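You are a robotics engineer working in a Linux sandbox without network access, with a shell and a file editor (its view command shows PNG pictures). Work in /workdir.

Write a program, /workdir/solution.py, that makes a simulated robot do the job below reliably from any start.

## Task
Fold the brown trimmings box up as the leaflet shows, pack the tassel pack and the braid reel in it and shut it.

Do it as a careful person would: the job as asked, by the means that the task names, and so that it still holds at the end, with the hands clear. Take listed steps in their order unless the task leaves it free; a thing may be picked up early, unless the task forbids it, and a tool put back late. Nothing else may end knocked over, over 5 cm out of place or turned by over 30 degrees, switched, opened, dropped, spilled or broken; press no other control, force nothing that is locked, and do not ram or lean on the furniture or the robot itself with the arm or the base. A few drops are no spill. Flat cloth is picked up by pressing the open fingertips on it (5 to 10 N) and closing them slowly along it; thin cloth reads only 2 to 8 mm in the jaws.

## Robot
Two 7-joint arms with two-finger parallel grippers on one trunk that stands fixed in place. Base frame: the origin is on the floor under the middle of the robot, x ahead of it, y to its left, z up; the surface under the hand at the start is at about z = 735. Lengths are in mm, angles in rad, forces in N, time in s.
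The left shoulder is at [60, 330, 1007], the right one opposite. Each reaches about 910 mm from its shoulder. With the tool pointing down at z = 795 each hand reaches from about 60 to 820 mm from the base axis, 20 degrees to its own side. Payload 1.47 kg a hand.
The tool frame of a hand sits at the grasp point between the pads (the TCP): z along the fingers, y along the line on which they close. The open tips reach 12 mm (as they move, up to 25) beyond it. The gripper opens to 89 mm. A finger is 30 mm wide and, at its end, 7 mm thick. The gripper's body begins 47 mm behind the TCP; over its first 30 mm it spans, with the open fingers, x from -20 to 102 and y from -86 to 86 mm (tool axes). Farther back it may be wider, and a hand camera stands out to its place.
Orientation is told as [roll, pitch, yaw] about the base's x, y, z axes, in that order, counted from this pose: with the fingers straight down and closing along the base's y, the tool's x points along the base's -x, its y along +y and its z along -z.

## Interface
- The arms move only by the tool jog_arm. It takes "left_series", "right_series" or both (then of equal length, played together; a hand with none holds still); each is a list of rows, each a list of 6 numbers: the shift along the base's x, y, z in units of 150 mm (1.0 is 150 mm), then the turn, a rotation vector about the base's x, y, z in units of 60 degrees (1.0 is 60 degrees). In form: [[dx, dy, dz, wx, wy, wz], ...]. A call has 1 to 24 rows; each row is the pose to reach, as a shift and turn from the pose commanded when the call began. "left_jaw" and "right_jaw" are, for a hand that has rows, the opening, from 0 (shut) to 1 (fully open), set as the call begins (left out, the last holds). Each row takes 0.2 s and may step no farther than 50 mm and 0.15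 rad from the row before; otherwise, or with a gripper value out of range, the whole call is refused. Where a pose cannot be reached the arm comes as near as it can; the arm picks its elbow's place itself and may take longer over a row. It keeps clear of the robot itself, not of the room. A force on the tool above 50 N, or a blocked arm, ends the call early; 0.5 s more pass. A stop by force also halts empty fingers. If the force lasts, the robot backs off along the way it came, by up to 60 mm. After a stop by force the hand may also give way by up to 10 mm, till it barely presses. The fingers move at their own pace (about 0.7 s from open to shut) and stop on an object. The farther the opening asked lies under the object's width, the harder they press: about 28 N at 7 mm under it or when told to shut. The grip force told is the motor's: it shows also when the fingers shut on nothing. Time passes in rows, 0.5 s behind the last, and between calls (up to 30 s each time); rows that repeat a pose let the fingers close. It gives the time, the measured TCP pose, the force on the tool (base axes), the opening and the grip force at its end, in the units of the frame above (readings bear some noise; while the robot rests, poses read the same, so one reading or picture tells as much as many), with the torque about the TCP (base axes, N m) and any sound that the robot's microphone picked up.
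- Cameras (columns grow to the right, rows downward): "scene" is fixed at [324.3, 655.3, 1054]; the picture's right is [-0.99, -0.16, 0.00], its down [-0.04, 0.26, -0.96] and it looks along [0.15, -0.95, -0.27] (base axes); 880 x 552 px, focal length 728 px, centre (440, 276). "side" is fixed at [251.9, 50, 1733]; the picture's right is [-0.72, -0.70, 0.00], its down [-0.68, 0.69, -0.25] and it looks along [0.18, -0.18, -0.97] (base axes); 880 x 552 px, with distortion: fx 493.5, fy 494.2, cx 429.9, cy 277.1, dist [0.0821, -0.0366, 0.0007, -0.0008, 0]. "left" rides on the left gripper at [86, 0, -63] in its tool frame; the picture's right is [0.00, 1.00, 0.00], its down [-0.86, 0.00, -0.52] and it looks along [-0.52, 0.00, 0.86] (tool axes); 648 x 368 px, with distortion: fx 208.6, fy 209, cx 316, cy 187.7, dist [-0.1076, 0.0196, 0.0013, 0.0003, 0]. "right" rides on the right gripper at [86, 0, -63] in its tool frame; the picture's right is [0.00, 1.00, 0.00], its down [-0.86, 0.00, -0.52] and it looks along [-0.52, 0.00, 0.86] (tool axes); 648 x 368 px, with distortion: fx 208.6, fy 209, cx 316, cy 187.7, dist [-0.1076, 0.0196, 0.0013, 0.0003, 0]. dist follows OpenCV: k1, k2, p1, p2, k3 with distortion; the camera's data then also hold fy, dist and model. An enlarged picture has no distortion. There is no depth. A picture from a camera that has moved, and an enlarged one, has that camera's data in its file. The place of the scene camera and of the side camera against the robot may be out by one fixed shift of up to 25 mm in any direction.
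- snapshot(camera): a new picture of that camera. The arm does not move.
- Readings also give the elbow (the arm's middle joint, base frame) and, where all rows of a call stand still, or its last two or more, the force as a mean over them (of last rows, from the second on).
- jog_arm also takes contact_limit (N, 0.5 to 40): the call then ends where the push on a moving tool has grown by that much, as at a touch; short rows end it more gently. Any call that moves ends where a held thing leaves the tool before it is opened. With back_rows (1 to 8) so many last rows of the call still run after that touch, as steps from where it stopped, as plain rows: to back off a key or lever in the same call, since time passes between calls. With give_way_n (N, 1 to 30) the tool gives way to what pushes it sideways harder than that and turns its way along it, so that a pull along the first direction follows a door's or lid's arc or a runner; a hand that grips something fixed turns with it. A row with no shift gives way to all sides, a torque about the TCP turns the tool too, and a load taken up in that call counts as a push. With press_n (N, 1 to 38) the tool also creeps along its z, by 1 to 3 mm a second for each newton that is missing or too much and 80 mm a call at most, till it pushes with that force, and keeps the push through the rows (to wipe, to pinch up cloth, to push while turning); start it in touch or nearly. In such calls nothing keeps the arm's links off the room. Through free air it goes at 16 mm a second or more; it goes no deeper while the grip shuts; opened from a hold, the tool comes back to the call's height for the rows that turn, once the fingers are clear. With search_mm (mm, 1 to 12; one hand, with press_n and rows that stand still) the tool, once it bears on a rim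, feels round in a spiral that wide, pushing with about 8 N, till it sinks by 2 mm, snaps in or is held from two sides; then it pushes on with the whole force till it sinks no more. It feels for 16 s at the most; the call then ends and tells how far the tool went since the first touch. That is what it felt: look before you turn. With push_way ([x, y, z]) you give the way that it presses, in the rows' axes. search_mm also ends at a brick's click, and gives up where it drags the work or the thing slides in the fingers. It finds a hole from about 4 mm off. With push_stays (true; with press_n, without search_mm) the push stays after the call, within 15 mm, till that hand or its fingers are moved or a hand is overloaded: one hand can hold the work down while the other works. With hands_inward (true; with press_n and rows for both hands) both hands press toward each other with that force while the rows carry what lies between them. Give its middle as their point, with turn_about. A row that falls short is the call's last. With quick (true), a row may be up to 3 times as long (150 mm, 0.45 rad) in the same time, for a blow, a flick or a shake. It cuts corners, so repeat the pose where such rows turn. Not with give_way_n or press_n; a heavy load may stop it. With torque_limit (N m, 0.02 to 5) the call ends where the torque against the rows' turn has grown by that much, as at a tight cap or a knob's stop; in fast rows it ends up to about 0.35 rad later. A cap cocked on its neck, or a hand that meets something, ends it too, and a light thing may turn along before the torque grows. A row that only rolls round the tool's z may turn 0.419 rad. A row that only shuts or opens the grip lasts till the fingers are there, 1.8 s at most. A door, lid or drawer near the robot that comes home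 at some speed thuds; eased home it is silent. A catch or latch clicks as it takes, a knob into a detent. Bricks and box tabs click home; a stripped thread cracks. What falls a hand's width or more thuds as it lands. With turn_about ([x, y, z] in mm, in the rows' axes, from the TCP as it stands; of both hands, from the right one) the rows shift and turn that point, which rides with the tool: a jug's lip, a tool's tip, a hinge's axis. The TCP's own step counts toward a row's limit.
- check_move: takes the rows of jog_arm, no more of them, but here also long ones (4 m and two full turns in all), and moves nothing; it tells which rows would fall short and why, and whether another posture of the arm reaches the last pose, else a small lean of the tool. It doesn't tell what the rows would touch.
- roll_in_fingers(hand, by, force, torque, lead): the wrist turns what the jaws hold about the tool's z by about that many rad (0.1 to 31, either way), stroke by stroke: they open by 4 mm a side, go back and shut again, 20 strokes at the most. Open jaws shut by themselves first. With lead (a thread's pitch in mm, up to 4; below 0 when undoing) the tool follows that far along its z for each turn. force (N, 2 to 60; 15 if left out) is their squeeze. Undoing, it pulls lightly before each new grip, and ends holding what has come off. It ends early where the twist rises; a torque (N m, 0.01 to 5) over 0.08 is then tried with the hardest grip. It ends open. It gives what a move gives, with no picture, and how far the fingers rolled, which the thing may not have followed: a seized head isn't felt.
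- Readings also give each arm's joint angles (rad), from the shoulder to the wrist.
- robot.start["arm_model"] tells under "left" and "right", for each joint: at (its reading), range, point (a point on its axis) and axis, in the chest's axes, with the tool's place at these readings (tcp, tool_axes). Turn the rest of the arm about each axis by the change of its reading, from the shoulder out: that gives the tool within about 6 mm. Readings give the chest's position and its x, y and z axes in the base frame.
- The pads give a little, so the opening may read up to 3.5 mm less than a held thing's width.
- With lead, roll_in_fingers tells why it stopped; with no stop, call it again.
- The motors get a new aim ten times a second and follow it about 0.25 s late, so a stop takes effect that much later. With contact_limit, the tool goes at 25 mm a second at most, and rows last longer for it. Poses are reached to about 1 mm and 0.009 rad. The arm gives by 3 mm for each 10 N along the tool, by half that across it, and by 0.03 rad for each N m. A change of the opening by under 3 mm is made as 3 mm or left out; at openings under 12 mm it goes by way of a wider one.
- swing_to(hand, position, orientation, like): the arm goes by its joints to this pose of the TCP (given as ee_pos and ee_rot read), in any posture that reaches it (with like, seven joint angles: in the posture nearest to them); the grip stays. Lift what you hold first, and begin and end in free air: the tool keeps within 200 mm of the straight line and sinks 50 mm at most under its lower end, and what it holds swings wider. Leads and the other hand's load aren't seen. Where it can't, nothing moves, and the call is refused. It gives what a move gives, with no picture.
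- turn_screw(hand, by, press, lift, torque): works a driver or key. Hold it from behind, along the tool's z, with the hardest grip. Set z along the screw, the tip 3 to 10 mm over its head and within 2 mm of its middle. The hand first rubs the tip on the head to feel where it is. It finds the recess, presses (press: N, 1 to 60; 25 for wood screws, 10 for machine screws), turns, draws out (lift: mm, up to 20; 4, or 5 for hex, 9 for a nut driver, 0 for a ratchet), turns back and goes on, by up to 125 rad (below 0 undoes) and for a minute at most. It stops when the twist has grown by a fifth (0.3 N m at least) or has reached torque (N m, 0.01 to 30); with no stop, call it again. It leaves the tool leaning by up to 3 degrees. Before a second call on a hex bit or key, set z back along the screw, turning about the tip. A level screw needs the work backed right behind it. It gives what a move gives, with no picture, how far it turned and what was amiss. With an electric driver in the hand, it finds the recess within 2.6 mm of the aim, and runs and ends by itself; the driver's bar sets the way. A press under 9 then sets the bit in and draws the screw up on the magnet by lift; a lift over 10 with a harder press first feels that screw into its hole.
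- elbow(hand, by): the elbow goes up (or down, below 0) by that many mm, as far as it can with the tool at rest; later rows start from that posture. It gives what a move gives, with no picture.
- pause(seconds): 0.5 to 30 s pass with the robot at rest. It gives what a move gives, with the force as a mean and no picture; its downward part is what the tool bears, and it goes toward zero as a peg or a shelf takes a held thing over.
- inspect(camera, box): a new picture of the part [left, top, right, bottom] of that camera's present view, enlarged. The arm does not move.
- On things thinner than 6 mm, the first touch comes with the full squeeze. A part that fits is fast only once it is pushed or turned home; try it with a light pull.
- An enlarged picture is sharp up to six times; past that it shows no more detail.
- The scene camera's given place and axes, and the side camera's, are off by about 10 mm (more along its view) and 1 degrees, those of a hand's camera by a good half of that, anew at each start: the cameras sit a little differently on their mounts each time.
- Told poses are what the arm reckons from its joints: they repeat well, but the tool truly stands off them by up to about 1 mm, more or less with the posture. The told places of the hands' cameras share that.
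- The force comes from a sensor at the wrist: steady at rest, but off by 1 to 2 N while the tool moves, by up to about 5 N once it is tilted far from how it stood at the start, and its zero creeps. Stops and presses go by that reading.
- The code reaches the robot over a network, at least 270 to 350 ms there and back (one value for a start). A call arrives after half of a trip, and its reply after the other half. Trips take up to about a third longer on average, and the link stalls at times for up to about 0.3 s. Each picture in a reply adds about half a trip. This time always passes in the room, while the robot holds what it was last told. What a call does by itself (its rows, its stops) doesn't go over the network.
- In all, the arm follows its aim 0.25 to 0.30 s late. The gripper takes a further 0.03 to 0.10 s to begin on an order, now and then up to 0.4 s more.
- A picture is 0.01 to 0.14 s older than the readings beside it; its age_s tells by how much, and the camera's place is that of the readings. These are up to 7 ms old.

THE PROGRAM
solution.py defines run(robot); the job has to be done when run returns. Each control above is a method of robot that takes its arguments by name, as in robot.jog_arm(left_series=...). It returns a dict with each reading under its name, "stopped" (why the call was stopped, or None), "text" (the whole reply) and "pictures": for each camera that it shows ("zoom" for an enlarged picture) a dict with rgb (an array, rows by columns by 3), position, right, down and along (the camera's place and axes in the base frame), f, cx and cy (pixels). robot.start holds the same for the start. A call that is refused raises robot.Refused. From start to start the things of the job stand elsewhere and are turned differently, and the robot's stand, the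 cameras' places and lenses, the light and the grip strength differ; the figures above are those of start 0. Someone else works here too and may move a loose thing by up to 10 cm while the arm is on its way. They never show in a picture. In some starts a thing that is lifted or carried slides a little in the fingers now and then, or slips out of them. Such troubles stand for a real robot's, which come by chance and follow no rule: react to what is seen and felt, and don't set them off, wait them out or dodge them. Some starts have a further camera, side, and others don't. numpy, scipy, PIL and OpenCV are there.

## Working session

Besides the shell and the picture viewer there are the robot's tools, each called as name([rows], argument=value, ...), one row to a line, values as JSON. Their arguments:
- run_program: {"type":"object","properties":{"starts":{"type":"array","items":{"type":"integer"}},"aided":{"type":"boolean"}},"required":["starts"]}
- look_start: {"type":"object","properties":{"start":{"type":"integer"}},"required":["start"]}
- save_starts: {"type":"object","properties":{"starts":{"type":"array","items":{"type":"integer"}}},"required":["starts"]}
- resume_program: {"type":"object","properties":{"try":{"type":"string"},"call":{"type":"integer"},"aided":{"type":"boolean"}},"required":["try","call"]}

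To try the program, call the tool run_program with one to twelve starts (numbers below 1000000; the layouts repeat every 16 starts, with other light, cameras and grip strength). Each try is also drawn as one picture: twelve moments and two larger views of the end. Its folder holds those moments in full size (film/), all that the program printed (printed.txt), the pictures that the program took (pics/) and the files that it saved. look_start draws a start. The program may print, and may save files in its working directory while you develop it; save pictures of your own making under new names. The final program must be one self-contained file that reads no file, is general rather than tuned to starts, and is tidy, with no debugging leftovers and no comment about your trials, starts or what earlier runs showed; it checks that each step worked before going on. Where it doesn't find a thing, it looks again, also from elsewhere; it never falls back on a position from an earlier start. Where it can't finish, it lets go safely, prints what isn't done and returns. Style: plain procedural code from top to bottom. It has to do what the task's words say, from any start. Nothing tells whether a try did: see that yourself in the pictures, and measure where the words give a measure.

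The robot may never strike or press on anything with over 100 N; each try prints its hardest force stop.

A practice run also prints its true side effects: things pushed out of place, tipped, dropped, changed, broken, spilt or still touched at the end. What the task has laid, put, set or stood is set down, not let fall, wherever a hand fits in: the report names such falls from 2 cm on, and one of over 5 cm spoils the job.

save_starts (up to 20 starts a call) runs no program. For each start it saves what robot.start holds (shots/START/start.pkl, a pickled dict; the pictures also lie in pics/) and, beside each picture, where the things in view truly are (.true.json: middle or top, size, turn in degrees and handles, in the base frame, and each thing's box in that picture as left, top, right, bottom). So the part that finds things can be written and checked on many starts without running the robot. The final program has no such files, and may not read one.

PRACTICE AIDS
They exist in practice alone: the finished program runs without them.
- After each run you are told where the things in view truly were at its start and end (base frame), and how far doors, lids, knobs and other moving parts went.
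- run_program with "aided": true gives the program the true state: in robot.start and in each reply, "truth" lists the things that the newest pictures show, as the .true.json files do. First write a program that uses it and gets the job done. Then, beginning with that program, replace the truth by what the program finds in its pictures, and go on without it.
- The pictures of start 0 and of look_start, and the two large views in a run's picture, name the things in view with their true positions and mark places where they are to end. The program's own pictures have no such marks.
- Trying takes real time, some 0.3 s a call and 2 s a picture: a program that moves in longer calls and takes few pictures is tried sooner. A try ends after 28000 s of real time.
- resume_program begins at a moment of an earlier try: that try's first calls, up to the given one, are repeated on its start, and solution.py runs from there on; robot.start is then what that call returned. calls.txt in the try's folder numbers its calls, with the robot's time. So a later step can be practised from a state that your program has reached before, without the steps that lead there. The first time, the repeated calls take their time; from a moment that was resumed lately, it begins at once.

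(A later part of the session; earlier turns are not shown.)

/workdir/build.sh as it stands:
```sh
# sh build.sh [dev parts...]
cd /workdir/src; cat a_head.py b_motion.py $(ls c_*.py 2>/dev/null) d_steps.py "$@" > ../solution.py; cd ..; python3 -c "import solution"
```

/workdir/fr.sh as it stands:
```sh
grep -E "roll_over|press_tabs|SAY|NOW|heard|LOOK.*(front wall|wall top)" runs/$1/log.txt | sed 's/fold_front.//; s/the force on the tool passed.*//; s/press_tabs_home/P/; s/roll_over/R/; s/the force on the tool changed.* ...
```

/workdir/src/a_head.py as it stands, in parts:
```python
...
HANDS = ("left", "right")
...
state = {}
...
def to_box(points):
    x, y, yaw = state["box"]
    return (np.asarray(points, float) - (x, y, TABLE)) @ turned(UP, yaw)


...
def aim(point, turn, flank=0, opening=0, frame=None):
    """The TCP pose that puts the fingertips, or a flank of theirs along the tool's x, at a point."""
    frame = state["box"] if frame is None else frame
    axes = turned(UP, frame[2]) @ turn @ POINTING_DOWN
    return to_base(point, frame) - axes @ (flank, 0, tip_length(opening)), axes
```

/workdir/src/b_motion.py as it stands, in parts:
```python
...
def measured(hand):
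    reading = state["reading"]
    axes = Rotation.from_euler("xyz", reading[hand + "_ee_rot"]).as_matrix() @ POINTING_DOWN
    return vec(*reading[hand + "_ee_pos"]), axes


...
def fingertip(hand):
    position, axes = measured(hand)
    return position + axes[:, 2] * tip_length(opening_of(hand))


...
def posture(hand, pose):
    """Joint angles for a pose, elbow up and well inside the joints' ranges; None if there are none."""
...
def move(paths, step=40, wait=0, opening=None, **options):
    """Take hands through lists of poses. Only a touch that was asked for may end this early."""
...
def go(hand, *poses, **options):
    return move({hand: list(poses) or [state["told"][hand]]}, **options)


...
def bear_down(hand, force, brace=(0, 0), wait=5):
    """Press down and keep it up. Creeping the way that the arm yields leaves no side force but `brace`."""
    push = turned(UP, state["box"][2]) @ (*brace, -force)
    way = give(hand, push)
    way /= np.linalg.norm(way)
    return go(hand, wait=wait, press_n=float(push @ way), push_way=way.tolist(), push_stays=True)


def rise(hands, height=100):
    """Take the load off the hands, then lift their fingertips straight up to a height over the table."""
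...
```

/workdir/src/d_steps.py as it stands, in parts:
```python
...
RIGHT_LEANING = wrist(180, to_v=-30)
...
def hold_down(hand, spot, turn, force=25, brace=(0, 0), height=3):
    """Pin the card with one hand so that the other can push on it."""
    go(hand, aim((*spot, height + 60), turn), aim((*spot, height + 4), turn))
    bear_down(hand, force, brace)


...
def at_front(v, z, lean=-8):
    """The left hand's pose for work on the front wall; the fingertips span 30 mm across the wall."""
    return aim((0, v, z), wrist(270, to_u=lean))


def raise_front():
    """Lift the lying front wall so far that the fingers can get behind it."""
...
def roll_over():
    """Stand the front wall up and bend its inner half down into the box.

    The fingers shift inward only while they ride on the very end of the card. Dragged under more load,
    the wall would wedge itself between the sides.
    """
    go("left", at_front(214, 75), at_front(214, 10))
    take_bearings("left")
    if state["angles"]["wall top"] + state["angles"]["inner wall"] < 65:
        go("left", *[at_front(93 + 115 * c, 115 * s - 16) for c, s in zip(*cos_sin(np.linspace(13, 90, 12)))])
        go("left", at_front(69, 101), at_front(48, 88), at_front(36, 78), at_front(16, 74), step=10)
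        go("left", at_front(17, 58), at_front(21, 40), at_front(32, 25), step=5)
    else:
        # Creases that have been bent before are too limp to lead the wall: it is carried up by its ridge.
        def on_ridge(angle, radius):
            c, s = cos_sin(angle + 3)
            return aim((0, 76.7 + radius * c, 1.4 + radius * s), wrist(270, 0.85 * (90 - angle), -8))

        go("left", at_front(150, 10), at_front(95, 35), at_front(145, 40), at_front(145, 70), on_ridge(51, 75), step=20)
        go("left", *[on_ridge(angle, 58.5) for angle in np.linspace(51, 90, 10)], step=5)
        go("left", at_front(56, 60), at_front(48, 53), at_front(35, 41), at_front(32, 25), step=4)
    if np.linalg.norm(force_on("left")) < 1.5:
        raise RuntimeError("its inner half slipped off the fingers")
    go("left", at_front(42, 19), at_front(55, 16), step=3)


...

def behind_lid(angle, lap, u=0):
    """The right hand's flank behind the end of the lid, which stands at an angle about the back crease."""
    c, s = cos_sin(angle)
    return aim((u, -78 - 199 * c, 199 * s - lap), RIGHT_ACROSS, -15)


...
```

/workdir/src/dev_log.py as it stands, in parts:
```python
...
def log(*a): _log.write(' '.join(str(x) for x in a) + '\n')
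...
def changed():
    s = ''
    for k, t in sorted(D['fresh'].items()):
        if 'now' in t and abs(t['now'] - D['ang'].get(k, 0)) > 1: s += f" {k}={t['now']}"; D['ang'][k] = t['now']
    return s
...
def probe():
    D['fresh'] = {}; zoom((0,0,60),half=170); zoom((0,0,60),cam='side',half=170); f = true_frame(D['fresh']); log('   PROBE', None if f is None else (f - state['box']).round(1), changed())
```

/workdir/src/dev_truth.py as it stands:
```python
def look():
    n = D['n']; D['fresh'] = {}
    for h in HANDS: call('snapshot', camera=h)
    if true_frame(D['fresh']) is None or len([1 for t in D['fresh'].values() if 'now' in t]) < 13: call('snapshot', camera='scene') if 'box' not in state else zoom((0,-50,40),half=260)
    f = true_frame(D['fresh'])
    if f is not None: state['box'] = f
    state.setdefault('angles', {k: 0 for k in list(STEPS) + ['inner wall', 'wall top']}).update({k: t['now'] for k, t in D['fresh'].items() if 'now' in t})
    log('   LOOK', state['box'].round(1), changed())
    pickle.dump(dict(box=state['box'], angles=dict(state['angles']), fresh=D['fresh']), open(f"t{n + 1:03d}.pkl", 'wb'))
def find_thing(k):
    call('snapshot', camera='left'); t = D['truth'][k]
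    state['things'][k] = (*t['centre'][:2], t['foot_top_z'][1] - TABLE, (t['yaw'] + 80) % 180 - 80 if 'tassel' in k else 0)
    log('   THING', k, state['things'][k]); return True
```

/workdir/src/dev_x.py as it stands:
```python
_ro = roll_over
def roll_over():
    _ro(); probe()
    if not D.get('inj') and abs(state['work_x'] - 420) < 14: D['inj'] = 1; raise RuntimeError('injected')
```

```bash
cd /workdir; grep -h PROBE runs/034_*/log.txt | sed 's/  */ /g' | cut -c1-260; ls runs/034_start18 | tr '\n' ' '; cat mont.py
```

```text
 PROBE [-1.2 1. 0.2] far front ear=89.5 far side=90.0 front wall=88.9 inner wall=64.3 near front ear=89.5 near side=90.0 wall top=96.2
 PROBE [-0.2 0.6 0. ] far front ear=89.5 front wall=88.8 inner wall=77.5 near front ear=89.5 wall top=86.9
 PROBE [-0.2 0. 0.2] far front ear=89.6 front wall=88.9 inner wall=90.5 near front ear=89.5 near side=89.9 wall top=78.3
 PROBE [-0.6 1.4 0.5] far front ear=89.5 far side=90.0 front wall=88.9 inner wall=64.5 near front ear=89.5 near side=90.0 wall top=96.0
 PROBE [-0.4 1.6 0.3] far front ear=89.5 front wall=88.9 inner wall=68.4 near front ear=89.5 wall top=93.1
 PROBE [-0.6 0.6 0.3] far front ear=89.5 front wall=88.8 inner wall=83.9 near front ear=89.5 wall top=82.5
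 PROBE [-0.4 1. 0.2] far front ear=89.5 far side=90.0 front wall=88.9 inner wall=64.0 near front ear=89.5 near side=90.0 wall top=96.3
 PROBE [-0.4 1. 0.2] far front ear=89.5 front wall=88.9 inner wall=69.1 near front ear=89.5 near side=89.5 wall top=92.7
 PROBE [-0.6 0.4 0.2] far front ear=89.5 far side=89.9 front wall=88.8 inner wall=82.5 near front ear=89.5 near side=90.0 wall top=83.5
 PROBE [-0.4 2. 0.2] far front ear=89.5 far side=90.0 front wall=88.9 inner wall=64.4 near front ear=89.5 near side=90.0 wall top=96.1
calls.txt film film.png log.txt p004.pkl p005.pkl p006.pkl p007.pkl p008.pkl p012.pkl p013.pkl p018.pkl p019.pkl p040.pkl p041.pkl p053.pkl p054.pkl p074.pkl p075.pkl p087.pkl p088.pkl p100.pkl p101.pkl p115.pkl p116.pkl p131.pkl p132.pkl p145.pkl p146.pkl p171.pkl p172.pkl p199.pkl p200.pkl p226.pkl p227.pkl p240.pkl p241.pkl p261.pkl p262.pkl p281.pkl p282.pkl p302.pkl p303.pkl p320.pkl p321.pkl p334.pkl p335.pkl pics printed.txt solution.py t004.pkl t012.pkl t018.pkl t040.pkl t053.pkl t074.pkl t087.pkl t100.pkl t115.pkl t131.pkl t145.pkl t171.pkl t199.pkl t226.pkl t240.pkl t261.pkl t281.pkl t302.pkl t320.pkl t334.pkl z014.jpg z020.jpg z042.jpg z055.jpg z076.jpg z089.jpg z102.jpg z117.jpg z133.jpg z147.jpg z156.jpg z157.jpg z173.jpg z182.jpg z183.jpg z201.jpg z210.jpg z211.jpg z228.jpg z242.jpg z263.jpg z283.jpg z304.jpg z322.jpg z336.jpg import sys,cv2,numpy as np
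def mont(files,out,cols=2,scale=1.0,labels=None):
    ims=[cv2.imread(f) if isinstance(f,str) else f for f in files]
    ims=[cv2.resize(i,None,fx=scale,fy=scale,interpolation=cv2.INTER_AREA if scale<1 else cv2.INTER_CUBIC) for i in ims]
    h=max(i.shape[0] for i in ims); w=max(i.shape[1] for i in ims)
    rows=(len(ims)+cols-1)//cols
    M=np.zeros((rows*h,cols*w,3),np.uint8)
    for k,i in enumerate(ims):
        r,c=divmod(k,cols); M[r*h:r*h+i.shape[0],c*w:c*w+i.shape[1]]=i
        l=labels[k] if labels else (files[k].split('/')[-1] if isinstance(files[k],str) else str(k))
        cv2.putText(M,l,(c*w+4,r*h+14),0,0.45,(0,0,0),3);cv2.putText(M,l,(c*w+4,r*h+14),0,0.45,(0,255,255),1)
    cv2.imwrite(out,M)
if __name__=='__main__':
    mont(sys.argv[4:],sys.argv[1],int(sys.argv[2]),float(sys.argv[3]))
```

```bash
cd /workdir; for s in 35 24; do echo == $s; sh fr.sh 034_start$s | head -34; done
```

```text
== 35
 LOOK [ 427.6 -209. 0.5] f.side=88.1 front=15.2 n.side=87.0
[148] 288s R/roll_over: L[-0.8,213.2,10.3] F[0,-1,0] R[-0.4,-42.3,3.2] F[0,5,29] 
[149] 291s R/roll_over: L[-1.4,92.8,98.7] F[-1,1,0] R[-0.4,-42.4,3.2] F[0,5,28] 
[150] 294s R/roll_over: L[-1.4,15.4,74.1] F[0,1,2] R[-0.4,-42.5,3.2] F[0,5,28] 
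[151] 297s R/roll_over: L[-1.3,29.3,26.6] F[-1,-4,2] R[-0.4,-42.6,3.2] F[0,5,28] 
[152] 300s R/roll_over: L[-2.7,43.3,23.3] F[0,-14,4] R[-0.7,-42.2,3.2] F[0,6,29] 
SAY front wall: injected
 NOW 
 LOOK [ 426.6 -208.2 0.5] f.fe=86.6 front=49.8 inner=34.1 n.fe=85.6 n.side=88.1 wall top=55.3
[166] 318s R/roll_over: L[0.9,213.4,10.4] F[0,-1,0] R[-0.6,-42.1,3.2] F[0,5,28] 
[167] 323s R/roll_over: L[0.4,120.8,62.4] F[0,0,0] R[-0.6,-42.2,3.2] F[0,4,28] 
[168] 328s R/roll_over: L[0.5,74.6,60.9] F[0,1,2] R[-0.6,-42.4,3.2] F[0,5,27] 
[169] 332s R/roll_over: L[-0.1,31.2,25.6] F[-1,-1,2] R[-0.6,-42.4,3.2] F[0,4,28] 
[170] 335s R/roll_over: L[-1.3,43.1,22.0] F[1,-17,2] R[-0.8,-41.7,3.2] F[0,6,28] 
[173] 338s P/insist: L[-1.4,45.7,22.8] F[0,-23,8] R[-0.5,-40.0,3.3] F[0,9,28] 
[174] 339s P/insist: L[-1.2,46.6,23.1] F[-3,-27,14] R[-0.5,-39.3,3.4] F[1,11,28] 
[175] 341s P: L[-1.3,50.1,23.0] F[-3,-28,17] R[-0.4,-36.9,3.3] F[1,15,28] 
[176] 344s P/bear_down: L[-1.2,50.6,22.9] F[-3,-27,21] R[-0.5,-36.8,3.4] F[1,15,28] 
[177] 346s P/bear_down: L[-1.1,50.9,21.6] F[-1,-28,25] R[-0.6,-36.7,3.4] F[1,15,27] 
[178] 349s P/bear_down: L[-0.9,50.7,18.7] F[0,-31,27] R[-0.6,-36.6,3.4] F[1,15,28] 
[179] 350s P/rise: L[-0.9,51.4,21.9] F[-1,-8,0] R[-0.6,-36.6,3.4] F[1,15,28] 
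[180] 353s P: L[1.5,48.2,75.8] F[0,0,0] R[-1.0,-38.4,3.6] F[0,12,28] 
[181] 355s P: L[1.8,76.1,75.3] F[-1,-1,1] R[-1.0,-38.8,3.6] F[0,11,28] 
[182] 358s P: L[1.8,75.9,53.1] F[0,0,0] R[-1.0,-39.1,3.3] F[-1,10,29] 
 LOOK [ 425.8 -202.8 0.7] f.fe=84.8 f.side=88.7 front=39.3 inner=40.7 n.fe=83.6 n.side=87.8 wall top=47.1
[191] 370s R/roll_over: L[-0.1,214.0,10.5] F[0,0,0] R[-0.4,-41.8,3.5] F[1,6,27] 
[192] 374s R/roll_over: L[-0.2,120.7,62.1] F[0,0,0] R[-0.5,-42.0,3.5] F[1,5,27] 
[193] 379s R/roll_over: L[-0.2,73.6,61.5] F[0,1,2] R[-0.5,-42.1,3.5] F[1,5,27] 
[194] 384s R/roll_over: L[-0.3,30.5,25.6] F[1,-2,1] R[-0.6,-42.2,3.5] F[1,5,27] 
[195] 386s R/roll_over: L[-2.1,45.5,21.7] F[1,-13,1] R[-0.8,-41.7,3.6] F[1,6,27] 
[198] 389s P/insist: L[-1.7,45.9,21.7] F[-1,-18,6] R[-0.5,-41.6,3.5] F[1,6,28] 
[199] 390s P/insist: L[-1.4,46.7,21.8] F[-3,-22,12] R[-0.3,-41.0,3.5] F[1,7,27] 
[200] 392s P: L[-0.8,50.0,21.4] F[-3,-23,13] R[-0.6,-38.8,3.3] F[2,11,27] 
[201] 395s P/bear_down: L[-0.5,49.8,18.8] F[-1,-26,21] R[-0.6,-38.7,3.3] F[2,11,27] 
== 24
 LOOK [ 406.8 -146.8 -0. ] f.side=88.1 front=14.1 n.side=87.7 wall top=2.8
[148] 296s R/roll_over: L[0.1,213.6,10.4] F[1,0,0] R[-1.7,-42.5,3.4] F[-1,4,28] head pan, tilt: [-0.045, 1.065]
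[149] 300s R/roll_over: L[-0.3,92.7,98.9] F[-1,1,0] R[-1.7,-42.6,3.4] F[0,3,28] head pan, tilt: [-0.045, 1.065]
[150] 303s R/roll_over: L[-0.5,15.6,74.9] F[0,0,2] R[-1.7,-42.7,3.4] F[0,3,28] head pan, tilt: [-0.045, 1.065]
[151] 306s R/roll_over: L[-1.3,29.5,26.4] F[0,-4,2] R[-1.7,-42.8,3.4] F[0,3,28] head pan, tilt: [-0.045, 1.065]
[152] 309s R/roll_over: L[-2.1,42.2,20.4] F[2,-18,0] R[-1.9,-41.4,3.3] F[0,6,28] head pan, tilt: [-0.045, 1.065]
SAY front wall: injected
 NOW 
 LOOK [ 405.6 -145.4 0.3] f.fe=86.8 front=49.8 inner=34.5 n.fe=86.3 n.side=88.9 wall top=55.1
[166] 327s R/roll_over: L[-0.1,214.1,9.6] F[0,0,0] R[-0.2,-41.7,3.3] F[1,3,29] head pan, tilt: [-0.045, 1.065]
[167] 332s R/roll_over: L[-0.5,120.3,62.3] F[0,0,0] R[-0.3,-41.8,3.3] F[1,2,29] head pan, tilt: [-0.045, 1.065]
[168] 337s R/roll_over: L[-0.4,74.0,61.2] F[0,1,3] R[-0.3,-41.9,3.3] F[1,3,29] head pan, tilt: [-0.045, 1.065]
[169] 341s R/roll_over: L[-0.6,31.5,25.6] F[0,-1,2] R[-0.3,-41.9,3.3] F[1,3,29] head pan, tilt: [-0.045, 1.065]
[170] 344s R/roll_over: L[-1.7,43.9,22.5] F[-1,-14,5] R[-0.7,-40.5,3.4] F[1,5,29] head pan, tilt: [-0.045, 1.065]
[173] 346s P/insist: L[-1.0,45.3,23.7] F[-2,-20,10] R[-0.5,-40.6,3.4] F[1,7,26] head pan, tilt: [-0.045, 1.065]
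[174] 347s P/insist: L[-1.0,45.5,23.7] F[-6,-23,20] R[-0.5,-40.4,3.4] F[1,8,26] head pan, tilt: [-0.045, 1.065]
[175] 350s P: L[0.2,47.8,22.7] F[-4,-26,22] R[-0.4,-38.2,3.5] F[2,11,26] head pan, tilt: [-0.045, 1.065]
[176] 353s P/bear_down: L[0.4,48.4,22.7] F[-4,-26,22] R[-0.4,-38.0,3.5] F[2,12,25] head pan, tilt: [-0.045, 1.065]
[177] 355s P/bear_down: L[0.5,48.9,22.7] F[-3,-25,26] R[-0.4,-37.9,3.5] F[2,12,25] head pan, tilt: [-0.045, 1.065]
[178] 358s P/bear_down: L[0.8,48.9,21.0] F[-3,-26,28] R[-0.4,-37.6,3.5] F[2,12,25] head pan, tilt: [-0.045, 1.065]
[179] 360s P/rise: L[0.1,49.0,22.0] F[1,-8,-2] R[-0.4,-37.7,3.4] F[1,12,26] head pan, tilt: [-0.045, 1.065]
[180] 362s P: L[1.6,50.4,74.8] F[0,0,0] R[-0.5,-38.3,3.5] F[1,10,26] head pan, tilt: [-0.045, 1.065]
[181] 363s P: L[0.4,77.7,74.8] F[0,0,0] R[-0.5,-38.6,3.4] F[1,10,26] head pan, tilt: [-0.045, 1.065]
[182] 365s P: L[0.6,77.9,51.9] F[0,0,0] R[-0.4,-39.3,3.3] F[1,9,26] head pan, tilt: [-0.045, 1.065]
 LOOK [ 405.2 -139.6 0.2] f.fe=84.5 f.side=88.5 front=39.2 inner=37.5 n.fe=84.1 wall top=45.9
[197] 390s R/roll_over: L[-0.1,214.0,10.3] F[0,0,0] R[-0.5,-42.5,3.3] F[1,5,29] head pan, tilt: [-0.045, 1.065]
[198] 394s R/roll_over: L[-0.1,121.0,62.9] F[0,0,0] R[-0.5,-42.7,3.3] F[1,4,29] head pan, tilt: [-0.045, 1.065]
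[199] 400s R/roll_over: L[-0.2,74.4,61.5] F[0,1,3] R[-0.5,-42.8,3.3] F[1,3,29] head pan, tilt: [-0.045, 1.065]
[200] 404s R/roll_over: L[-0.2,31.9,26.0] F[0,-1,1] R[-0.6,-42.9,3.3] F[1,4,29] head pan, tilt: [-0.045, 1.065]
[201] 407s R/roll_over: L[-1.2,45.3,21.1] F[0,-15,1] R[-0.8,-42.3,3.3] F[1,5,27] head pan, tilt: [-0.045, 1.065]
[204] 409s P/insist: L[-1.2,45.9,21.1] F[-1,-20,5] R[-0.8,-42.1,3.4] F[1,6,27] head pan, tilt: [-0.045, 1.065]
[205] 410s P/insist: L[-0.7,47.7,21.2] F[-3,-24,10] R[-0.6,-40.4,3.5] F[1,9,26] head pan, tilt: [-0.045, 1.065]
[206] 413s P: L[-0.8,50.6,20.7] F[-3,-23,15] R[-0.7,-38.9,3.5] F[1,11,26] head pan, tilt: [-0.045, 1.065]
[207] 416s P/bear_down: L[-0.2,50.9,19.4] F[-1,-25,22] R[-0.7,-38.8,3.5] F[2,11,25] head pan, tilt: [-0.045, 1.065]
```

```bash
cd /workdir
python3 - <<'E'
import re
s=open('src/d_steps.py').read()
a=s.index('    go("left", at_front(42, 19), at_front(55, 16), step=3)'); b=s.index('def behind_lid')
new='''

def press_top():
    """Lean the hand along the wall: its body then presses on the top while the fingers keep the inner half in."""
    lean = -27 if posture("left", at_front(30, 17, 32)) is None else 27
    bear_down("left", 0, brace=(0, 10))
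    strain = (state["told"]["left"][0] - at_front(53, 17)[0]) * (1, 1, 0)
    go("left", *[(position + strain, axes) for position, axes in (at_front(53, 17, part) for part in np.linspace(-8, lean, 8))])
    for force in (30, 34, 37):
        try:
            bear_down("left", force, brace=(0, 4), wait=8)
        except RuntimeError:
            go("left", at_front(55, 15, lean))
        if state["clicks"] >= 2:
            break
    rise(["left"], 25)
    go("left", at_front(45, 30, lean), at_front(45, 30))


def push_tabs_home():
    """Push on the foot of the inner half till its tabs have slid over the floor and click into their slots."""
    state["clicks"] = 0
    box, pinned = state["box"], measured("right")[0]
    go("left", at_front(33, 8), at_front(44, 7), step=4)
    for force in (16, 20, 24, 27):
        bear_down("left", -3, brace=(0, force), wait=8)
        probe()
        state["box"] = box + (measured("right")[0] - pinned) * (1, 1, 0)
        if state["clicks"] < 2 and to_box(fingertip("left"))[1] > 51:
            press_top()
            go("left", at_front(48, 8), step=8)
        if state["clicks"] >= 2:
            go("left", at_front(42, 12), at_front(42, 75), step=15)
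            return
    raise RuntimeError("its tabs do not click home")


def fold_front(name, more):
    """Raise the front wall, roll its inner half over the ears and press its tabs into the slots."""
    move({"left": [at_front(214, 120)], "right": [aim((0, -42, 100), RIGHT_LEANING)]})
    if state["angles"][name] <= 7:
        raise_front()
    hold_down("right", (0, -42), RIGHT_LEANING, force=28, brace=(0, -5))
    roll_over()
    push_tabs_home()
    rise(HANDS)


'''
s=s[:a].rstrip('\n')+'\n'+new+s[b:]
open('src/d_steps.py','w').write(s)
E
echo "" > src/dev_x.py; sh build.sh dev_log.py dev_truth.py
```

```text
(no output)
```

run_program(starts=[18,37,35,24], aided=true)

```text
start 18: the program ran to its end; ended at 658 s after 352 calls; force stops 1, the hardest at 50 N; side effects: none; picture: runs/035_start18/film.png
truly, at the start (base frame, mm): brown trimmings box middle [489.0, -172.0, 736.0], turned -179.0 degrees; tassel pack middle [478.0, 175.0, 752.0], turned -102.0 degrees; brown trimmings box inside top [489.0, -173.0, 738.0], turned -179.0 degrees; braid reel middle [387.0, 204.0, 752.0], turned -118.0 degrees; trimmings board middle [435.0, 189.0, 739.0], turned -108.0 degrees; brown trimmings box front wall middle [488.0, -67.0, 736.0], turned to -0.0 degrees (shut 90.0, open 0.0); brown trimmings box right side middle [370.0, -173.0, 736.0], turned to -0.0 degrees (shut 90.0, open 0.0); brown trimmings box right front ear middle [369.0, -70.0, 736.0], turned to -0.0 degrees (shut 90.0, open 0.0); brown trimmings box wall top middle [488.0, -36.0, 736.0], turned to -0.0 degrees (shut 90.0, open 0.0); brown trimmings box inner wall middle [488.0, -6.0, 736.0], turned to -0.0 degrees (shut 90.0, open 0.0); brown trimmings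 box back wall middle [490.0, -276.0, 736.0], turned to -0.0 degrees (shut 90.0, open 0.0); brown trimmings box right back ear middle [371.0, -275.0, 736.0], turned to 0.0 degrees (shut 90.0, open 0.0); brown trimmings box left side middle [609.0, -170.0, 736.0], turned to -0.0 degrees (shut 90.0, open 0.0); brown trimmings box left front ear middle [607.0, -68.0, 736.0], turned to -0.0 degrees (shut 90.0, open 0.0); brown trimmings box left back ear middle [609.0, -273.0, 736.0], turned to 0.0 degrees (shut 90.0, open 0.0); brown trimmings box lid middle [491.0, -375.0, 736.0], turned to 0.0 degrees (shut 90.0, open 0.0)
truly, at the end (base frame, mm): brown trimmings box middle [489.0, -112.0, 736.0], turned 179.0 degrees; tassel pack middle [488.0, -148.0, 746.0], turned 179.0 degrees; brown trimmings box inside top [489.0, -114.0, 738.0], turned 179.0 degrees; braid reel middle [490.0, -88.0, 746.0], turned -118.0 degrees; brown trimmings box wall top middle [490.0, -39.0, 792.0], turned to 85.1 degrees (shut 90.0, open 0.0); brown trimmings box lid middle [489.0, -119.0, 790.0], turned to 93.3 degrees (shut 90.0, open 0.0); brown trimmings box lid flap middle [490.0, -47.0, 766.0], turned to 86.6 degrees (shut 90.0, open 0.0); brown trimmings box inner wall middle [490.0, -43.0, 765.0], turned to 94.2 degrees (shut 90.0, open 0.0); brown trimmings box front wall middle [490.0, -35.0, 764.0], turned to 89.5 degrees (shut 90.0, open 0.0); brown trimmings box left front ear middle [552.0, -40.0, 764.0], turned to 89.6 degrees (shut 90.0, open 0.0); brown trimmings box right front ear middle [428.0, -38.0, 764.0], turned to 89.6 degrees (shut 90.0, open 0.0); brown trimmings box left lid wing middle [575.0, -118.0, 769.0], turned to 91.2 degrees (shut 90.0, open 0.0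); brown trimmings box right lid wing middle [402.0, -115.0, 769.0], turned to 92.4 degrees (shut 90.0, open 0.0); brown trimmings box left side middle [580.0, -114.0, 764.0], turned to 89.5 degrees (shut 90.0, open 0.0); brown trimmings box right side middle [397.0, -110.0, 764.0], turned to 89.5 degrees (shut 90.0, open 0.0); brown trimmings box back wall middle [487.0, -190.0, 764.0], turned to 87.8 degrees (shut 90.0, open 0.0)
truly, parts that move: brown trimmings box front wall turns from 90 (shut) to 0 (open) degrees: -0 at the start, -0 to 90.6 on the way, 89.5 at the end; brown trimmings box right side turns from 90 (shut) to 0 (open) degrees: -0 at the start, -0 to 146.9 on the way, 89.5 at the end; brown trimmings box right front ear turns from 90 (shut) to 0 (open) degrees: -0 at the start, -27.9 to 144.6 on the way, 89.6 at the end; brown trimmings box wall top turns from 90 (shut) to 0 (open) degrees: -0 at the start, -0.6 to 96.6 on the way, 85.1 at the end; brown trimmings box inner wall turns from 90 (shut) to 0 (open) degrees: -0 at the start, -0.3 to 103.7 on the way, 94.2 at the end; brown trimmings box back wall turns from 90 (shut) to 0 (open) degrees: -0 at the start, -0.1 to 90.4 on the way, 87.8 at the end; brown trimmings box right back ear turns from 90 (shut) to 0 (open) degrees: 0 at the start, -27.9 to 137.9 on the way, 89.5 at the end; brown trimmings box left side turns from 90 (shut) to 0 (open) degrees: -0 at the start, -0 to 148.2 on the way, 89.5 at the end

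start 37: the program ran to its end; ended at 705 s after 353 calls; force stops 0; side effects: none; picture: runs/035_start37/film.png
truly, at the start (base frame, mm): brown trimmings box middle [334.0, -139.0, 736.0], turned -165.0 degrees; tassel pack middle [401.0, 252.0, 752.0], turned -19.0 degrees; brown trimmings box inside top [334.0, -140.0, 738.0], turned -165.0 degrees; braid reel middle [360.0, 166.0, 752.0], turned -35.0 degrees; brown trimmings box left lid wing middle [492.0, -310.0, 736.0], turned to 0.0 degrees (shut 90.0, open 0.0); box folding leaflet middle [725.0, -187.0, 868.0], turned -85.0 degrees; trimmings board middle [382.0, 212.0, 739.0], turned -25.0 degrees; brown trimmings box left back ear middle [475.0, -207.0, 736.0], turned to 0.0 degrees (shut 90.0, open 0.0); brown trimmings box lid middle [387.0, -335.0, 736.0], turned to 0.0 degrees (shut 90.0, open 0.0); brown trimmings box lid flap middle [411.0, -426.0, 736.0], turned to 0.0 degrees (shut 90.0, open 0.0); brown trimmings box back wall middle [361.0, -239.0, 736.0], turned to -0.0 degrees (shut 90.0, open 0.0); brown trimmings box left side middle [449.0, -108.0, 736.0], turned to -0.0 degrees (shut 90.0, open 0.0); brown trimmings box right lid wing middle [283.0, -366.0, 736.0], turned to 0.0 degrees (shut 90.0, open 0.0); brown trimmings box left front ear middle [422.0, -9.0, 736.0], turned to -0.0 degrees (shut 90.0, open 0.0); brown trimmings box right back ear middle [246.0, -269.0, 736.0], turned to 0.0 degrees (shut 90.0, open 0.0); brown trimmings box inner wall middle [291.0, 21.0, 736.0], turned to -0.0 degrees (shut 90.0, open 0.0)
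truly, at the end (base frame, mm): brown trimmings box middle [388.0, -156.0, 736.0], turned -178.0 degrees; tassel pack middle [389.0, -193.0, 746.0], turned 1.0 degrees; brown trimmings box inside top [388.0, -158.0, 738.0], turned -178.0 degrees; braid reel middle [387.0, -131.0, 746.0], turned -34.0 degrees; brown trimmings box wall top middle [386.0, -83.0, 792.0], turned to 85.4 degrees (shut 90.0, open 0.0); brown trimmings box lid middle [388.0, -163.0, 789.0], turned to 94.3 degrees (shut 90.0, open 0.0); brown trimmings box inner wall middle [386.0, -86.0, 765.0], turned to 93.8 degrees (shut 90.0, open 0.0); brown trimmings box front wall middle [386.0, -79.0, 764.0], turned to 89.5 degrees (shut 90.0, open 0.0); brown trimmings box lid flap middle [386.0, -91.0, 763.0], turned to 85.5 degrees (shut 90.0, open 0.0); brown trimmings box right front ear middle [323.0, -84.0, 764.0], turned to 89.6 degrees (shut 90.0, open 0.0); brown trimmings box left front ear middle [448.0, -81.0, 764.0], turned to 89.6 degrees (shut 90.0, open 0.0); brown trimmings box right lid wing middle [301.0, -163.0, 768.0], turned to 91.6 degrees (shut 90.0, open 0.0); brown trimmings box left lid wing middle [475.0, -158.0, 768.0], turned to 90.4 degrees (shut 90.0, open 0.0); brown trimmings box right side middle [296.0, -159.0, 764.0], turned to 89.6 degrees (shut 90.0, open 0.0); brown trimmings box left side middle [479.0, -154.0, 764.0], turned to 89.6 degrees (shut 90.0, open 0.0); brown trimmings box back wall middle [390.0, -234.0, 764.0], turned to 87.8 degrees (shut 90.0, open 0.0)
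truly, parts that move: brown trimmings box left lid wing turns from 90 (shut) to 0 (open) degrees: 0 at the start, 0 to 154.5 on the way, 90.4 at the end; brown trimmings box left back ear turns from 90 (shut) to 0 (open) degrees: 0 at the start, -27.9 to 133.4 on the way, 89.5 at the end; brown trimmings box lid turns from 90 (shut) to 0 (open) degrees: 0 at the start, -0.3 to 94.3 on the way, 94.3 at the end; brown trimmings box lid flap turns from 90 (shut) to 0 (open) degrees: 0 at the start, 0 to 101.5 on the way, 85.5 at the end; brown trimmings box back wall turns from 90 (shut) to 0 (open) degrees: -0 at the start, -0.1 to 87.8 on the way, 87.8 at the end; brown trimmings box left side turns from 90 (shut) to 0 (open) degrees: -0 at the start, -0 to 146.8 on the way, 89.6 at the end; brown trimmings box right lid wing turns from 90 (shut) to 0 (open) degrees: 0 at the start, 0 to 158.3 on the way, 91.6 at the end; brown trimmings box left front ear turns from 90 (shut) to 0 (open) degrees: -0 at the start, -27.9 to 145.5 on the way, 89.6 at the end

start 35: the program ran to its end; ended at 688 s after 351 calls; force stops 1, the hardest at 50 N; side effects: none; picture: runs/035_start35/film.png
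truly, at the start (base frame, mm): brown trimmings box middle [395.0, -239.0, 736.0], turned -166.0 degrees; tassel pack middle [330.0, 106.0, 752.0], turned 101.0 degrees; brown trimmings box inside top [396.0, -240.0, 738.0], turned -166.0 degrees; braid reel middle [425.0, 114.0, 752.0], turned 85.0 degrees; brown trimmings box back wall middle [421.0, -340.0, 736.0], turned to -0.0 degrees (shut 90.0, open 0.0); brown trimmings box left back ear middle [536.0, -308.0, 736.0], turned to 0.0 degrees (shut 90.0, open 0.0); brown trimmings box lid middle [446.0, -436.0, 736.0], turned to 0.0 degrees (shut 90.0, open 0.0); brown trimmings box left side middle [511.0, -209.0, 736.0], turned to -0.0 degrees (shut 90.0, open 0.0); brown trimmings box left lid wing middle [551.0, -412.0, 736.0], turned to 0.0 degrees (shut 90.0, open 0.0); brown trimmings box right back ear middle [306.0, -368.0, 736.0], turned to 0.0 degrees (shut 90.0, open 0.0); trimmings board middle [375.0, 110.0, 739.0], turned 95.0 degrees; brown trimmings box right lid wing middle [342.0, -466.0, 736.0], turned to 0.0 degrees (shut 90.0, open 0.0); brown trimmings box right side middle [280.0, -269.0, 736.0], turned to -0.0 degrees (shut 90.0, open 0.0); brown trimmings box lid flap middle [470.0, -527.0, 736.0], turned to 0.0 degrees (shut 90.0, open 0.0); brown trimmings box front wall middle [369.0, -138.0, 736.0], turned to -0.0 degrees (shut 90.0, open 0.0); brown trimmings box left front ear middle [485.0, -110.0, 736.0], turned to -0.0 degrees (shut 90.0, open 0.0)
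truly, at the end (base frame, mm): brown trimmings box middle [429.0, -158.0, 736.0], turned 179.0 degrees; tassel pack middle [428.0, -194.0, 746.0], turned 179.0 degrees; brown trimmings box inside top [429.0, -159.0, 738.0], turned 179.0 degrees; braid reel middle [429.0, -132.0, 746.0], turned 84.0 degrees; brown trimmings box wall top middle [430.0, -84.0, 792.0], turned to 85.1 degrees (shut 90.0, open 0.0); brown trimmings box lid middle [429.0, -165.0, 790.0], turned to 93.4 degrees (shut 90.0, open 0.0); brown trimmings box lid flap middle [430.0, -92.0, 766.0], turned to 86.4 degrees (shut 90.0, open 0.0); brown trimmings box inner wall middle [430.0, -88.0, 765.0], turned to 94.1 degrees (shut 90.0, open 0.0); brown trimmings box front wall middle [430.0, -81.0, 764.0], turned to 89.5 degrees (shut 90.0, open 0.0); brown trimmings box right front ear middle [368.0, -83.0, 764.0], turned to 89.6 degrees (shut 90.0, open 0.0); brown trimmings box left front ear middle [492.0, -85.0, 764.0], turned to 89.6 degrees (shut 90.0, open 0.0); brown trimmings box right lid wing middle [342.0, -161.0, 769.0], turned to 91.7 degrees (shut 90.0, open 0.0); brown trimmings box left lid wing middle [515.0, -163.0, 769.0], turned to 91.3 degrees (shut 90.0, open 0.0); brown trimmings box right side middle [337.0, -156.0, 764.0], turned to 89.5 degrees (shut 90.0, open 0.0); brown trimmings box left side middle [521.0, -159.0, 764.0], turned to 89.5 degrees (shut 90.0, open 0.0); brown trimmings box back wall middle [428.0, -235.0, 764.0], turned to 87.8 degrees (shut 90.0, open 0.0)
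truly, parts that move: brown trimmings box back wall turns from 90 (shut) to 0 (open) degrees: -0 at the start, -0.1 to 90.4 on the way, 87.8 at the end; brown trimmings box left back ear turns from 90 (shut) to 0 (open) degrees: 0 at the start, -42.5 to 135.8 on the way, 89.5 at the end; brown trimmings box lid turns from 90 (shut) to 0 (open) degrees: 0 at the start, -0.2 to 93.4 on the way, 93.4 at the end; brown trimmings box left side turns from 90 (shut) to 0 (open) degrees: -0 at the start, -0 to 150.4 on the way, 89.5 at the end; brown trimmings box left lid wing turns from 90 (shut) to 0 (open) degrees: 0 at the start, 0 to 156.3 on the way, 91.3 at the end; brown trimmings box right back ear turns from 90 (shut) to 0 (open) degrees: 0 at the start, -30.2 to 135.6 on the way, 89.5 at the end; brown trimmings box right lid wing turns from 90 (shut) to 0 (open) degrees: 0 at the start, 0 to 157 on the way, 91.7 at the end; brown trimmings box right side turns from 90 (shut) to 0 (open) degrees: -0 at the start, -0 to 147.5 on the way, 89.5 at the end

start 24: the program ran to its end; ended at 648 s after 326 calls; force stops 1, the hardest at 50 N; side effects: none; picture: runs/035_start24/film.png
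truly, at the start (base frame, mm): brown trimmings box middle [360.0, -148.0, 736.0], turned 176.0 degrees; tassel pack middle [472.0, 211.0, 752.0], turned -116.0 degrees; brown trimmings box inside top [360.0, -150.0, 738.0], turned 176.0 degrees; braid reel middle [391.0, 262.0, 752.0], turned -132.0 degrees; trimmings board middle [434.0, 235.0, 739.0], turned -122.0 degrees; brown trimmings box left side middle [479.0, -157.0, 736.0], turned to -0.0 degrees (shut 90.0, open 0.0); brown trimmings box left front ear middle [486.0, -54.0, 736.0], turned to -0.0 degrees (shut 90.0, open 0.0); brown trimmings box left back ear middle [472.0, -259.0, 736.0], turned to 0.0 degrees (shut 90.0, open 0.0); brown trimmings box front wall middle [368.0, -44.0, 736.0], turned to -0.0 degrees (shut 90.0, open 0.0); brown trimmings box back wall middle [353.0, -252.0, 736.0], turned to -0.0 degrees (shut 90.0, open 0.0); brown trimmings box wall top middle [370.0, -13.0, 736.0], turned to -0.0 degrees (shut 90.0, open 0.0); brown trimmings box inner wall middle [372.0, 17.0, 736.0], turned to -0.0 degrees (shut 90.0, open 0.0); brown trimmings box right side middle [242.0, -140.0, 736.0], turned to -0.0 degrees (shut 90.0, open 0.0); box folding leaflet middle [735.0, -96.0, 868.0], turned -79.0 degrees; brown trimmings box right front ear middle [249.0, -38.0, 736.0], turned to -0.0 degrees (shut 90.0, open 0.0); brown trimmings box left lid wing middle [454.0, -362.0, 736.0], turned to 0.0 degrees (shut 90.0, open 0.0)
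truly, at the end (base frame, mm): brown trimmings box middle [409.0, -132.0, 736.0], turned 179.0 degrees; tassel pack middle [407.0, -168.0, 746.0], turned 179.0 degrees; braid reel middle [409.0, -106.0, 746.0], turned -134.0 degrees; brown trimmings box wall top middle [410.0, -58.0, 792.0], turned to 85.0 degrees (shut 90.0, open 0.0); brown trimmings box lid middle [408.0, -139.0, 789.0], turned to 93.9 degrees (shut 90.0, open 0.0); brown trimmings box inner wall middle [410.0, -62.0, 765.0], turned to 94.2 degrees (shut 90.0, open 0.0); brown trimmings box front wall middle [410.0, -55.0, 764.0], turned to 89.5 degrees (shut 90.0, open 0.0); brown trimmings box lid flap middle [410.0, -66.0, 764.0], turned to 85.9 degrees (shut 90.0, open 0.0); brown trimmings box left front ear middle [472.0, -60.0, 764.0], turned to 89.6 degrees (shut 90.0, open 0.0); brown trimmings box right front ear middle [348.0, -57.0, 764.0], turned to 89.6 degrees (shut 90.0, open 0.0); brown trimmings box left lid wing middle [495.0, -138.0, 768.0], turned to 91.3 degrees (shut 90.0, open 0.0); brown trimmings box right lid wing middle [321.0, -134.0, 768.0], turned to 89.2 degrees (shut 90.0, open 0.0); brown trimmings box left side middle [500.0, -134.0, 764.0], turned to 89.6 degrees (shut 90.0, open 0.0); brown trimmings box right side middle [317.0, -130.0, 764.0], turned to 89.6 degrees (shut 90.0, open 0.0); brown trimmings box back wall middle [407.0, -209.0, 764.0], turned to 87.8 degrees (shut 90.0, open 0.0); brown trimmings box left back ear middle [469.0, -206.0, 764.0], turned to 89.5 degrees (shut 90.0, open 0.0)
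truly, parts that move: brown trimmings box left side turns from 90 (shut) to 0 (open) degrees: -0 at the start, -0 to 149 on the way, 89.6 at the end; brown trimmings box left front ear turns from 90 (shut) to 0 (open) degrees: -0 at the start, -36.8 to 145 on the way, 89.6 at the end; brown trimmings box left back ear turns from 90 (shut) to 0 (open) degrees: 0 at the start, -36.7 to 136.5 on the way, 89.5 at the end; brown trimmings box front wall turns from 90 (shut) to 0 (open) degrees: -0 at the start, -0 to 90.5 on the way, 89.5 at the end; brown trimmings box back wall turns from 90 (shut) to 0 (open) degrees: -0 at the start, -0.1 to 90.4 on the way, 87.8 at the end; brown trimmings box wall top turns from 90 (shut) to 0 (open) degrees: -0 at the start, -0.4 to 96.9 on the way, 85 at the end; brown trimmings box inner wall turns from 90 (shut) to 0 (open) degrees: -0 at the start, -0.2 to 107.1 on the way, 94.2 at the end; brown trimmings box right side turns from 90 (shut) to 0 (open) degrees: -0 at the start, -0 to 148.3 on the way, 89.6 at the end
```

```bash
cd /workdir; cat > fr.sh <<'E'
grep -E "roll_over|push_tabs|press_top|SAY|heard|PROBE.*wall top" runs/$1/log.txt | sed 's/fold_front.//; s/the force on the tool passed.*//; s/push_tabs_home/P/; s/roll_over/R/; s/the force on the tool changed.*/touch/;s/  */ /g; s/ wall=/=/g;s/far /f./g;s/near /n./g;s/back ear/be/g;s/front ear/fe/g; s/; the commanded.*//;s/head pan.*\]//' | cut -c1-130
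E
for s in 18 37 35 24; do echo == $s; sh fr.sh 035_start$s | grep -v " R:"; grep -B2 "passed its" runs/035_start$s/log.txt | cut -c1-200; done
```

```text
== 18
[152] 286s P: L[-1.8,35.9,8.4] F[2,-10,0] R[-0.6,-42.6,3.6] F[-1,2,30] 
[153] 289s P/bear_down: L[-2.1,37.4,8.3] F[0,-15,0] R[-0.5,-41.8,3.6] F[1,4,29] 
 PROBE [-0.8 0.2 0.2] f.fe=89.6 f.side=90.0 front=88.9 inner=68.1 n.fe=89.6 n.side=90.0 wall top=93.4
[156] 292s P/bear_down: L[-1.8,43.8,9.5] F[-4,-16,3] R[-0.4,-41.7,3.4] F[1,5,28] 
 PROBE [-0.6 0.5 0.2] inner=89.2 wall top=79.2
[159] 296s P/bear_down: L[-1.1,48.9,9.3] F[-7,-17,8] R[-0.1,-41.7,3.5] F[2,7,28] 
 PROBE [-0.1 0.7 0. ] inner=103.7 wall top=70.8
[162] 299s P/bear_down: L[3.0,57.8,7.1] F[-4,-23,5] R[-0.0,-40.3,3.7] F[4,10,27] 
 PROBE [ 0.6 4.3 -0.9] inner=101.6 wall top=78.7
[165] 302s press_top/bear_down: L[3.5,56.0,6.1] F[-3,-8,3] R[-0.6,-42.1,3.7] F[4,10,27] 
[166] 304s P/press_top: L[6.9,56.4,20.0] F[4,-10,2] R[-0.8,-42.0,3.7] F[3,10,28] heard: click, click
[167] 307s press_top/bear_down: L[4.0,56.3,12.3] F[4,-18,22] R[-0.9,-42.0,3.7] F[3,10,27] 
[168] 308s press_top/rise: L[4.6,56.4,24.5] F[0,-4,-1] R[-0.9,-42.1,3.7] F[3,9,27] 
[169] 310s P/press_top: L[1.2,46.4,29.3] F[0,0,0] R[-1.0,-42.6,3.7] F[2,9,28] 
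[170] 312s P: L[2.3,50.3,7.3] F[0,0,0] R[-1.2,-42.7,3.7] F[2,8,28] 
[171] 314s P: L[1.5,44.1,74.8] F[0,0,0] R[-1.3,-43.1,3.7] F[2,8,28] 
SAY back wall: a move was stopped: stopped in row 18 (left hand): 
 PROBE [0.1 0.5 0.3] back=90.4 f.be=90.0 inner=94.2 lid=56.2 n.be=90.0 wall top=85.1
[255] 491s work/fold_back: L[-0.8,-25.2,3.7] F[1,3,25] R[-0.5,-289.0,22.3] F[0,0,0] w32.0 
[256] 493s work/fold_back: L[-0.8,-25.2,3.7] F[1,3,25] R[-0.0,-289.1,23.1] F[0,1,1] w2.9 
[257] 497s work/fold_back: L[0.2,-27.5,8.1] F[0,0,6] R[1.4,-134.4,218.1] F[1,1,-4] w2.9 stopped in row 18 (left hand): the force on the tool passed its limit at 50 N (the readings are from after the s
[258] 499s work/fold_back: L[-0.7,-26.6,5.2] F[2,1,3] R[0.8,-136.2,217.2] F[0,0,0] w32.0 
SAY back wall: a move was stopped: stopped in row 18 (left hand): the force on the tool passed its limit at 50 N (the readings are from after the stop); the commanded pose is now the measured one
== 37
[161] 318s P: L[-1.1,36.6,9.0] F[2,-11,0] R[-1.1,-42.7,2.6] F[2,3,28] 
[162] 321s P/bear_down: L[-1.7,38.1,9.1] F[-1,-14,0] R[-1.3,-41.9,2.6] F[2,5,28] 
 PROBE [-0.8 1. 0. ] f.fe=89.5 f.side=90.0 front=88.9 inner=67.4 n.fe=89.5 n.side=90.0 wall top=93.9
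[165] 325s P/bear_down: L[-1.5,42.6,10.1] F[-3,-16,5] R[-1.5,-42.0,2.7] F[1,6,28] 
 PROBE [-0.5 1. 0.2] inner=82.9 wall top=83.3
[168] 329s P/bear_down: L[-0.8,47.8,10.2] F[-6,-18,8] R[-1.0,-42.0,2.8] F[2,7,27] 
 PROBE [ 0.4 1.2 -0. ] inner=98.8 wall top=73.3
[171] 332s P/bear_down: L[0.6,53.7,8.9] F[-6,-21,8] R[-0.7,-42.0,2.8] F[3,9,27] 
 PROBE [ 0.5 1.2 -0.2] inner=109.3 wall top=69.4
[174] 336s press_top/bear_down: L[1.7,54.9,5.8] F[-3,-7,3] R[-1.1,-42.2,2.8] F[3,10,27] 
[175] 338s P/press_top: L[-0.3,55.4,18.7] F[-4,-9,1] R[-1.5,-41.5,2.9] F[3,10,27] heard: click, click
[176] 341s press_top/bear_down: L[1.7,55.5,10.6] F[1,-19,21] R[-1.6,-41.5,2.9] F[3,11,27] 
[177] 342s press_top/rise: L[-1.8,55.5,21.5] F[0,-7,-4] R[-1.6,-41.5,2.9] F[2,10,27] 
[178] 344s P/press_top: L[3.0,47.5,32.0] F[0,0,0] R[-1.7,-41.8,2.9] F[2,9,27] 
[179] 346s P: L[3.3,51.1,9.7] F[0,0,0] R[-1.7,-42.2,2.7] F[2,9,27] 
[180] 348s P: L[2.7,45.4,76.7] F[0,0,0] R[-1.7,-42.6,2.7] F[2,8,27] 
 PROBE [1.9 2.4 1.3] back=84.2 f.be=89.2 f.wing=90.7 inner=93.8 lid=63.3 n.be=89.2 n.wing=91.6 wall top=85.4
== 35
[151] 298s P: L[-1.0,36.7,8.7] F[2,-10,0] R[-0.7,-42.4,3.4] F[0,5,28] 
[152] 300s P/bear_down: L[-1.4,38.1,8.9] F[0,-15,0] R[-0.7,-41.8,3.4] F[0,6,28] 
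 PROBE [-1. 1. 0.] f.fe=89.6 f.side=90.0 front=88.9 inner=66.6 n.fe=89.5 n.side=90.0 wall top=94.5
[155] 304s P/bear_down: L[-1.2,43.3,9.7] F[-3,-15,4] R[-0.6,-41.3,3.4] F[0,7,28] 
 PROBE [-0.8 1.2 -0.2] inner=84.4 wall top=82.3
[158] 308s P/bear_down: L[-0.5,47.0,9.9] F[-6,-18,7] R[-0.3,-41.8,3.5] F[1,8,28] 
 PROBE [-0.8 0.9 -0.2] inner=97.3 wall top=74.2
[161] 312s P/bear_down: L[2.4,54.2,8.1] F[-6,-18,7] R[-0.4,-41.3,3.4] F[2,10,27] 
 PROBE [-0.1 1.7 -0.7] inner=109.2 wall top=69.5
[164] 315s press_top/bear_down: L[3.6,54.5,5.5] F[-2,-8,3] R[-0.5,-42.1,3.4] F[2,10,27] 
[165] 317s P/press_top: L[2.4,54.7,19.7] F[-4,-9,2] R[-0.8,-41.9,3.4] F[2,11,27] 
[166] 320s press_top/bear_down: L[4.1,55.1,9.9] F[2,-20,22] R[-0.8,-41.9,3.4] F[2,11,27] heard: click, click
[167] 321s press_top/rise: L[0.7,54.6,21.7] F[-1,-6,-2] R[-0.8,-41.9,3.4] F[1,10,27] 
[168] 324s P/press_top: L[2.4,47.3,31.5] F[-1,0,0] R[-0.9,-42.3,3.4] F[1,10,28] 
[169] 325s P: L[2.1,51.2,9.0] F[0,-1,0] R[-0.9,-42.6,3.4] F[1,9,28] 
[170] 327s P: L[2.4,45.0,76.6] F[0,0,0] R[-0.9,-42.8,3.4] F[1,9,28] 
SAY back wall: a move was stopped: stopped in row 16 (left hand): 
 PROBE [0.5 0.1 0.2] back=90.4 f.be=90.0 inner=94.2 lid=56.4 n.be=90.0 wall top=85.0
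[255] 512s work/fold_back: L[-1.2,-25.0,3.3] F[0,2,25] R[0.5,-288.9,23.2] F[-1,2,1] w32.0 
[256] 514s work/fold_back: L[-1.2,-25.0,3.3] F[0,2,24] R[0.1,-288.7,22.6] F[-1,2,1] w2.7 
[257] 518s work/fold_back: L[-1.1,-26.9,6.7] F[-1,0,6] R[-0.3,-159.3,206.3] F[0,3,-2] w2.7 stopped in row 16 (left hand): the force on the tool passed its limit at 50 N (the readings are from after th
[258] 520s work/fold_back: L[-1.5,-26.7,4.8] F[0,0,3] R[-0.9,-161.3,204.7] F[-1,0,0] w32.0 
SAY back wall: a move was stopped: stopped in row 16 (left hand): the force on the tool passed its limit at 50 N (the readings are from after the stop); the commanded pose is now the measured one
== 24
[153] 311s P: L[-0.6,36.3,8.5] F[2,-11,0] R[-0.3,-42.4,3.3] F[-1,3,30] 
[154] 314s P/bear_down: L[-1.1,37.6,8.8] F[0,-14,0] R[-0.3,-41.8,3.3] F[-1,4,30] 
 PROBE [-0.2 0.6 -0. ] f.fe=89.6 f.side=90.0 front=88.9 inner=68.4 n.fe=89.6 n.side=90.0 wall top=93.2
[157] 318s P/bear_down: L[-1.2,43.4,9.4] F[-4,-15,5] R[-0.5,-41.8,3.3] F[0,6,29] 
 PROBE [-0.3 0.6 0.2] inner=88.3 wall top=79.7
[160] 322s P/bear_down: L[-0.1,50.0,9.3] F[-6,-18,7] R[-0.2,-41.6,3.2] F[0,7,29] 
 PROBE [ 0.2 0.8 -0.2] inner=107.1 wall top=69.8
[163] 325s P/bear_down: L[2.1,56.4,6.9] F[1,0,0] R[0.4,-41.6,4.9] F[-1,0,4]  | stopped in row 6 (right hand): 
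SAY front wall: a move was stopped: stopped in row 6 (right hand): 
[296] 593s hold_down/bear_down: L[-80.4,80.6,59.6] F[0,-1,18] LIM q7=170  | heard: click, click
 PROBE [0. 0.5 0.2] back=90.4 f.be=90.0 inner=94.4 lid=56.1 n.be=90.0 wall top=84.8
[160] 322s push_tabs_home/bear_down: L[-0.1,50.0,9.3] F[-6,-18,7] R[-0.2,-41.6,3.2] F[0,7,29] head pan, tilt: [-0.045, 1.065]
   PROBE [ 0.2  0.8 -0.2]  inner wall=107.1 wall top=69.8
[163] 325s push_tabs_home/bear_down: L[2.1,56.4,6.9] F[1,0,0] R[0.4,-41.6,4.9] F[-1,0,4] head pan, tilt: [-0.045, 1.065] | stopped in row 6 (right hand): the force on the tool passed its limit at 50 N
SAY front wall: a move was stopped: stopped in row 6 (right hand): the force on the tool passed its limit at 50 N (the readings are from after the stop); the commanded pose is now the measured one
```

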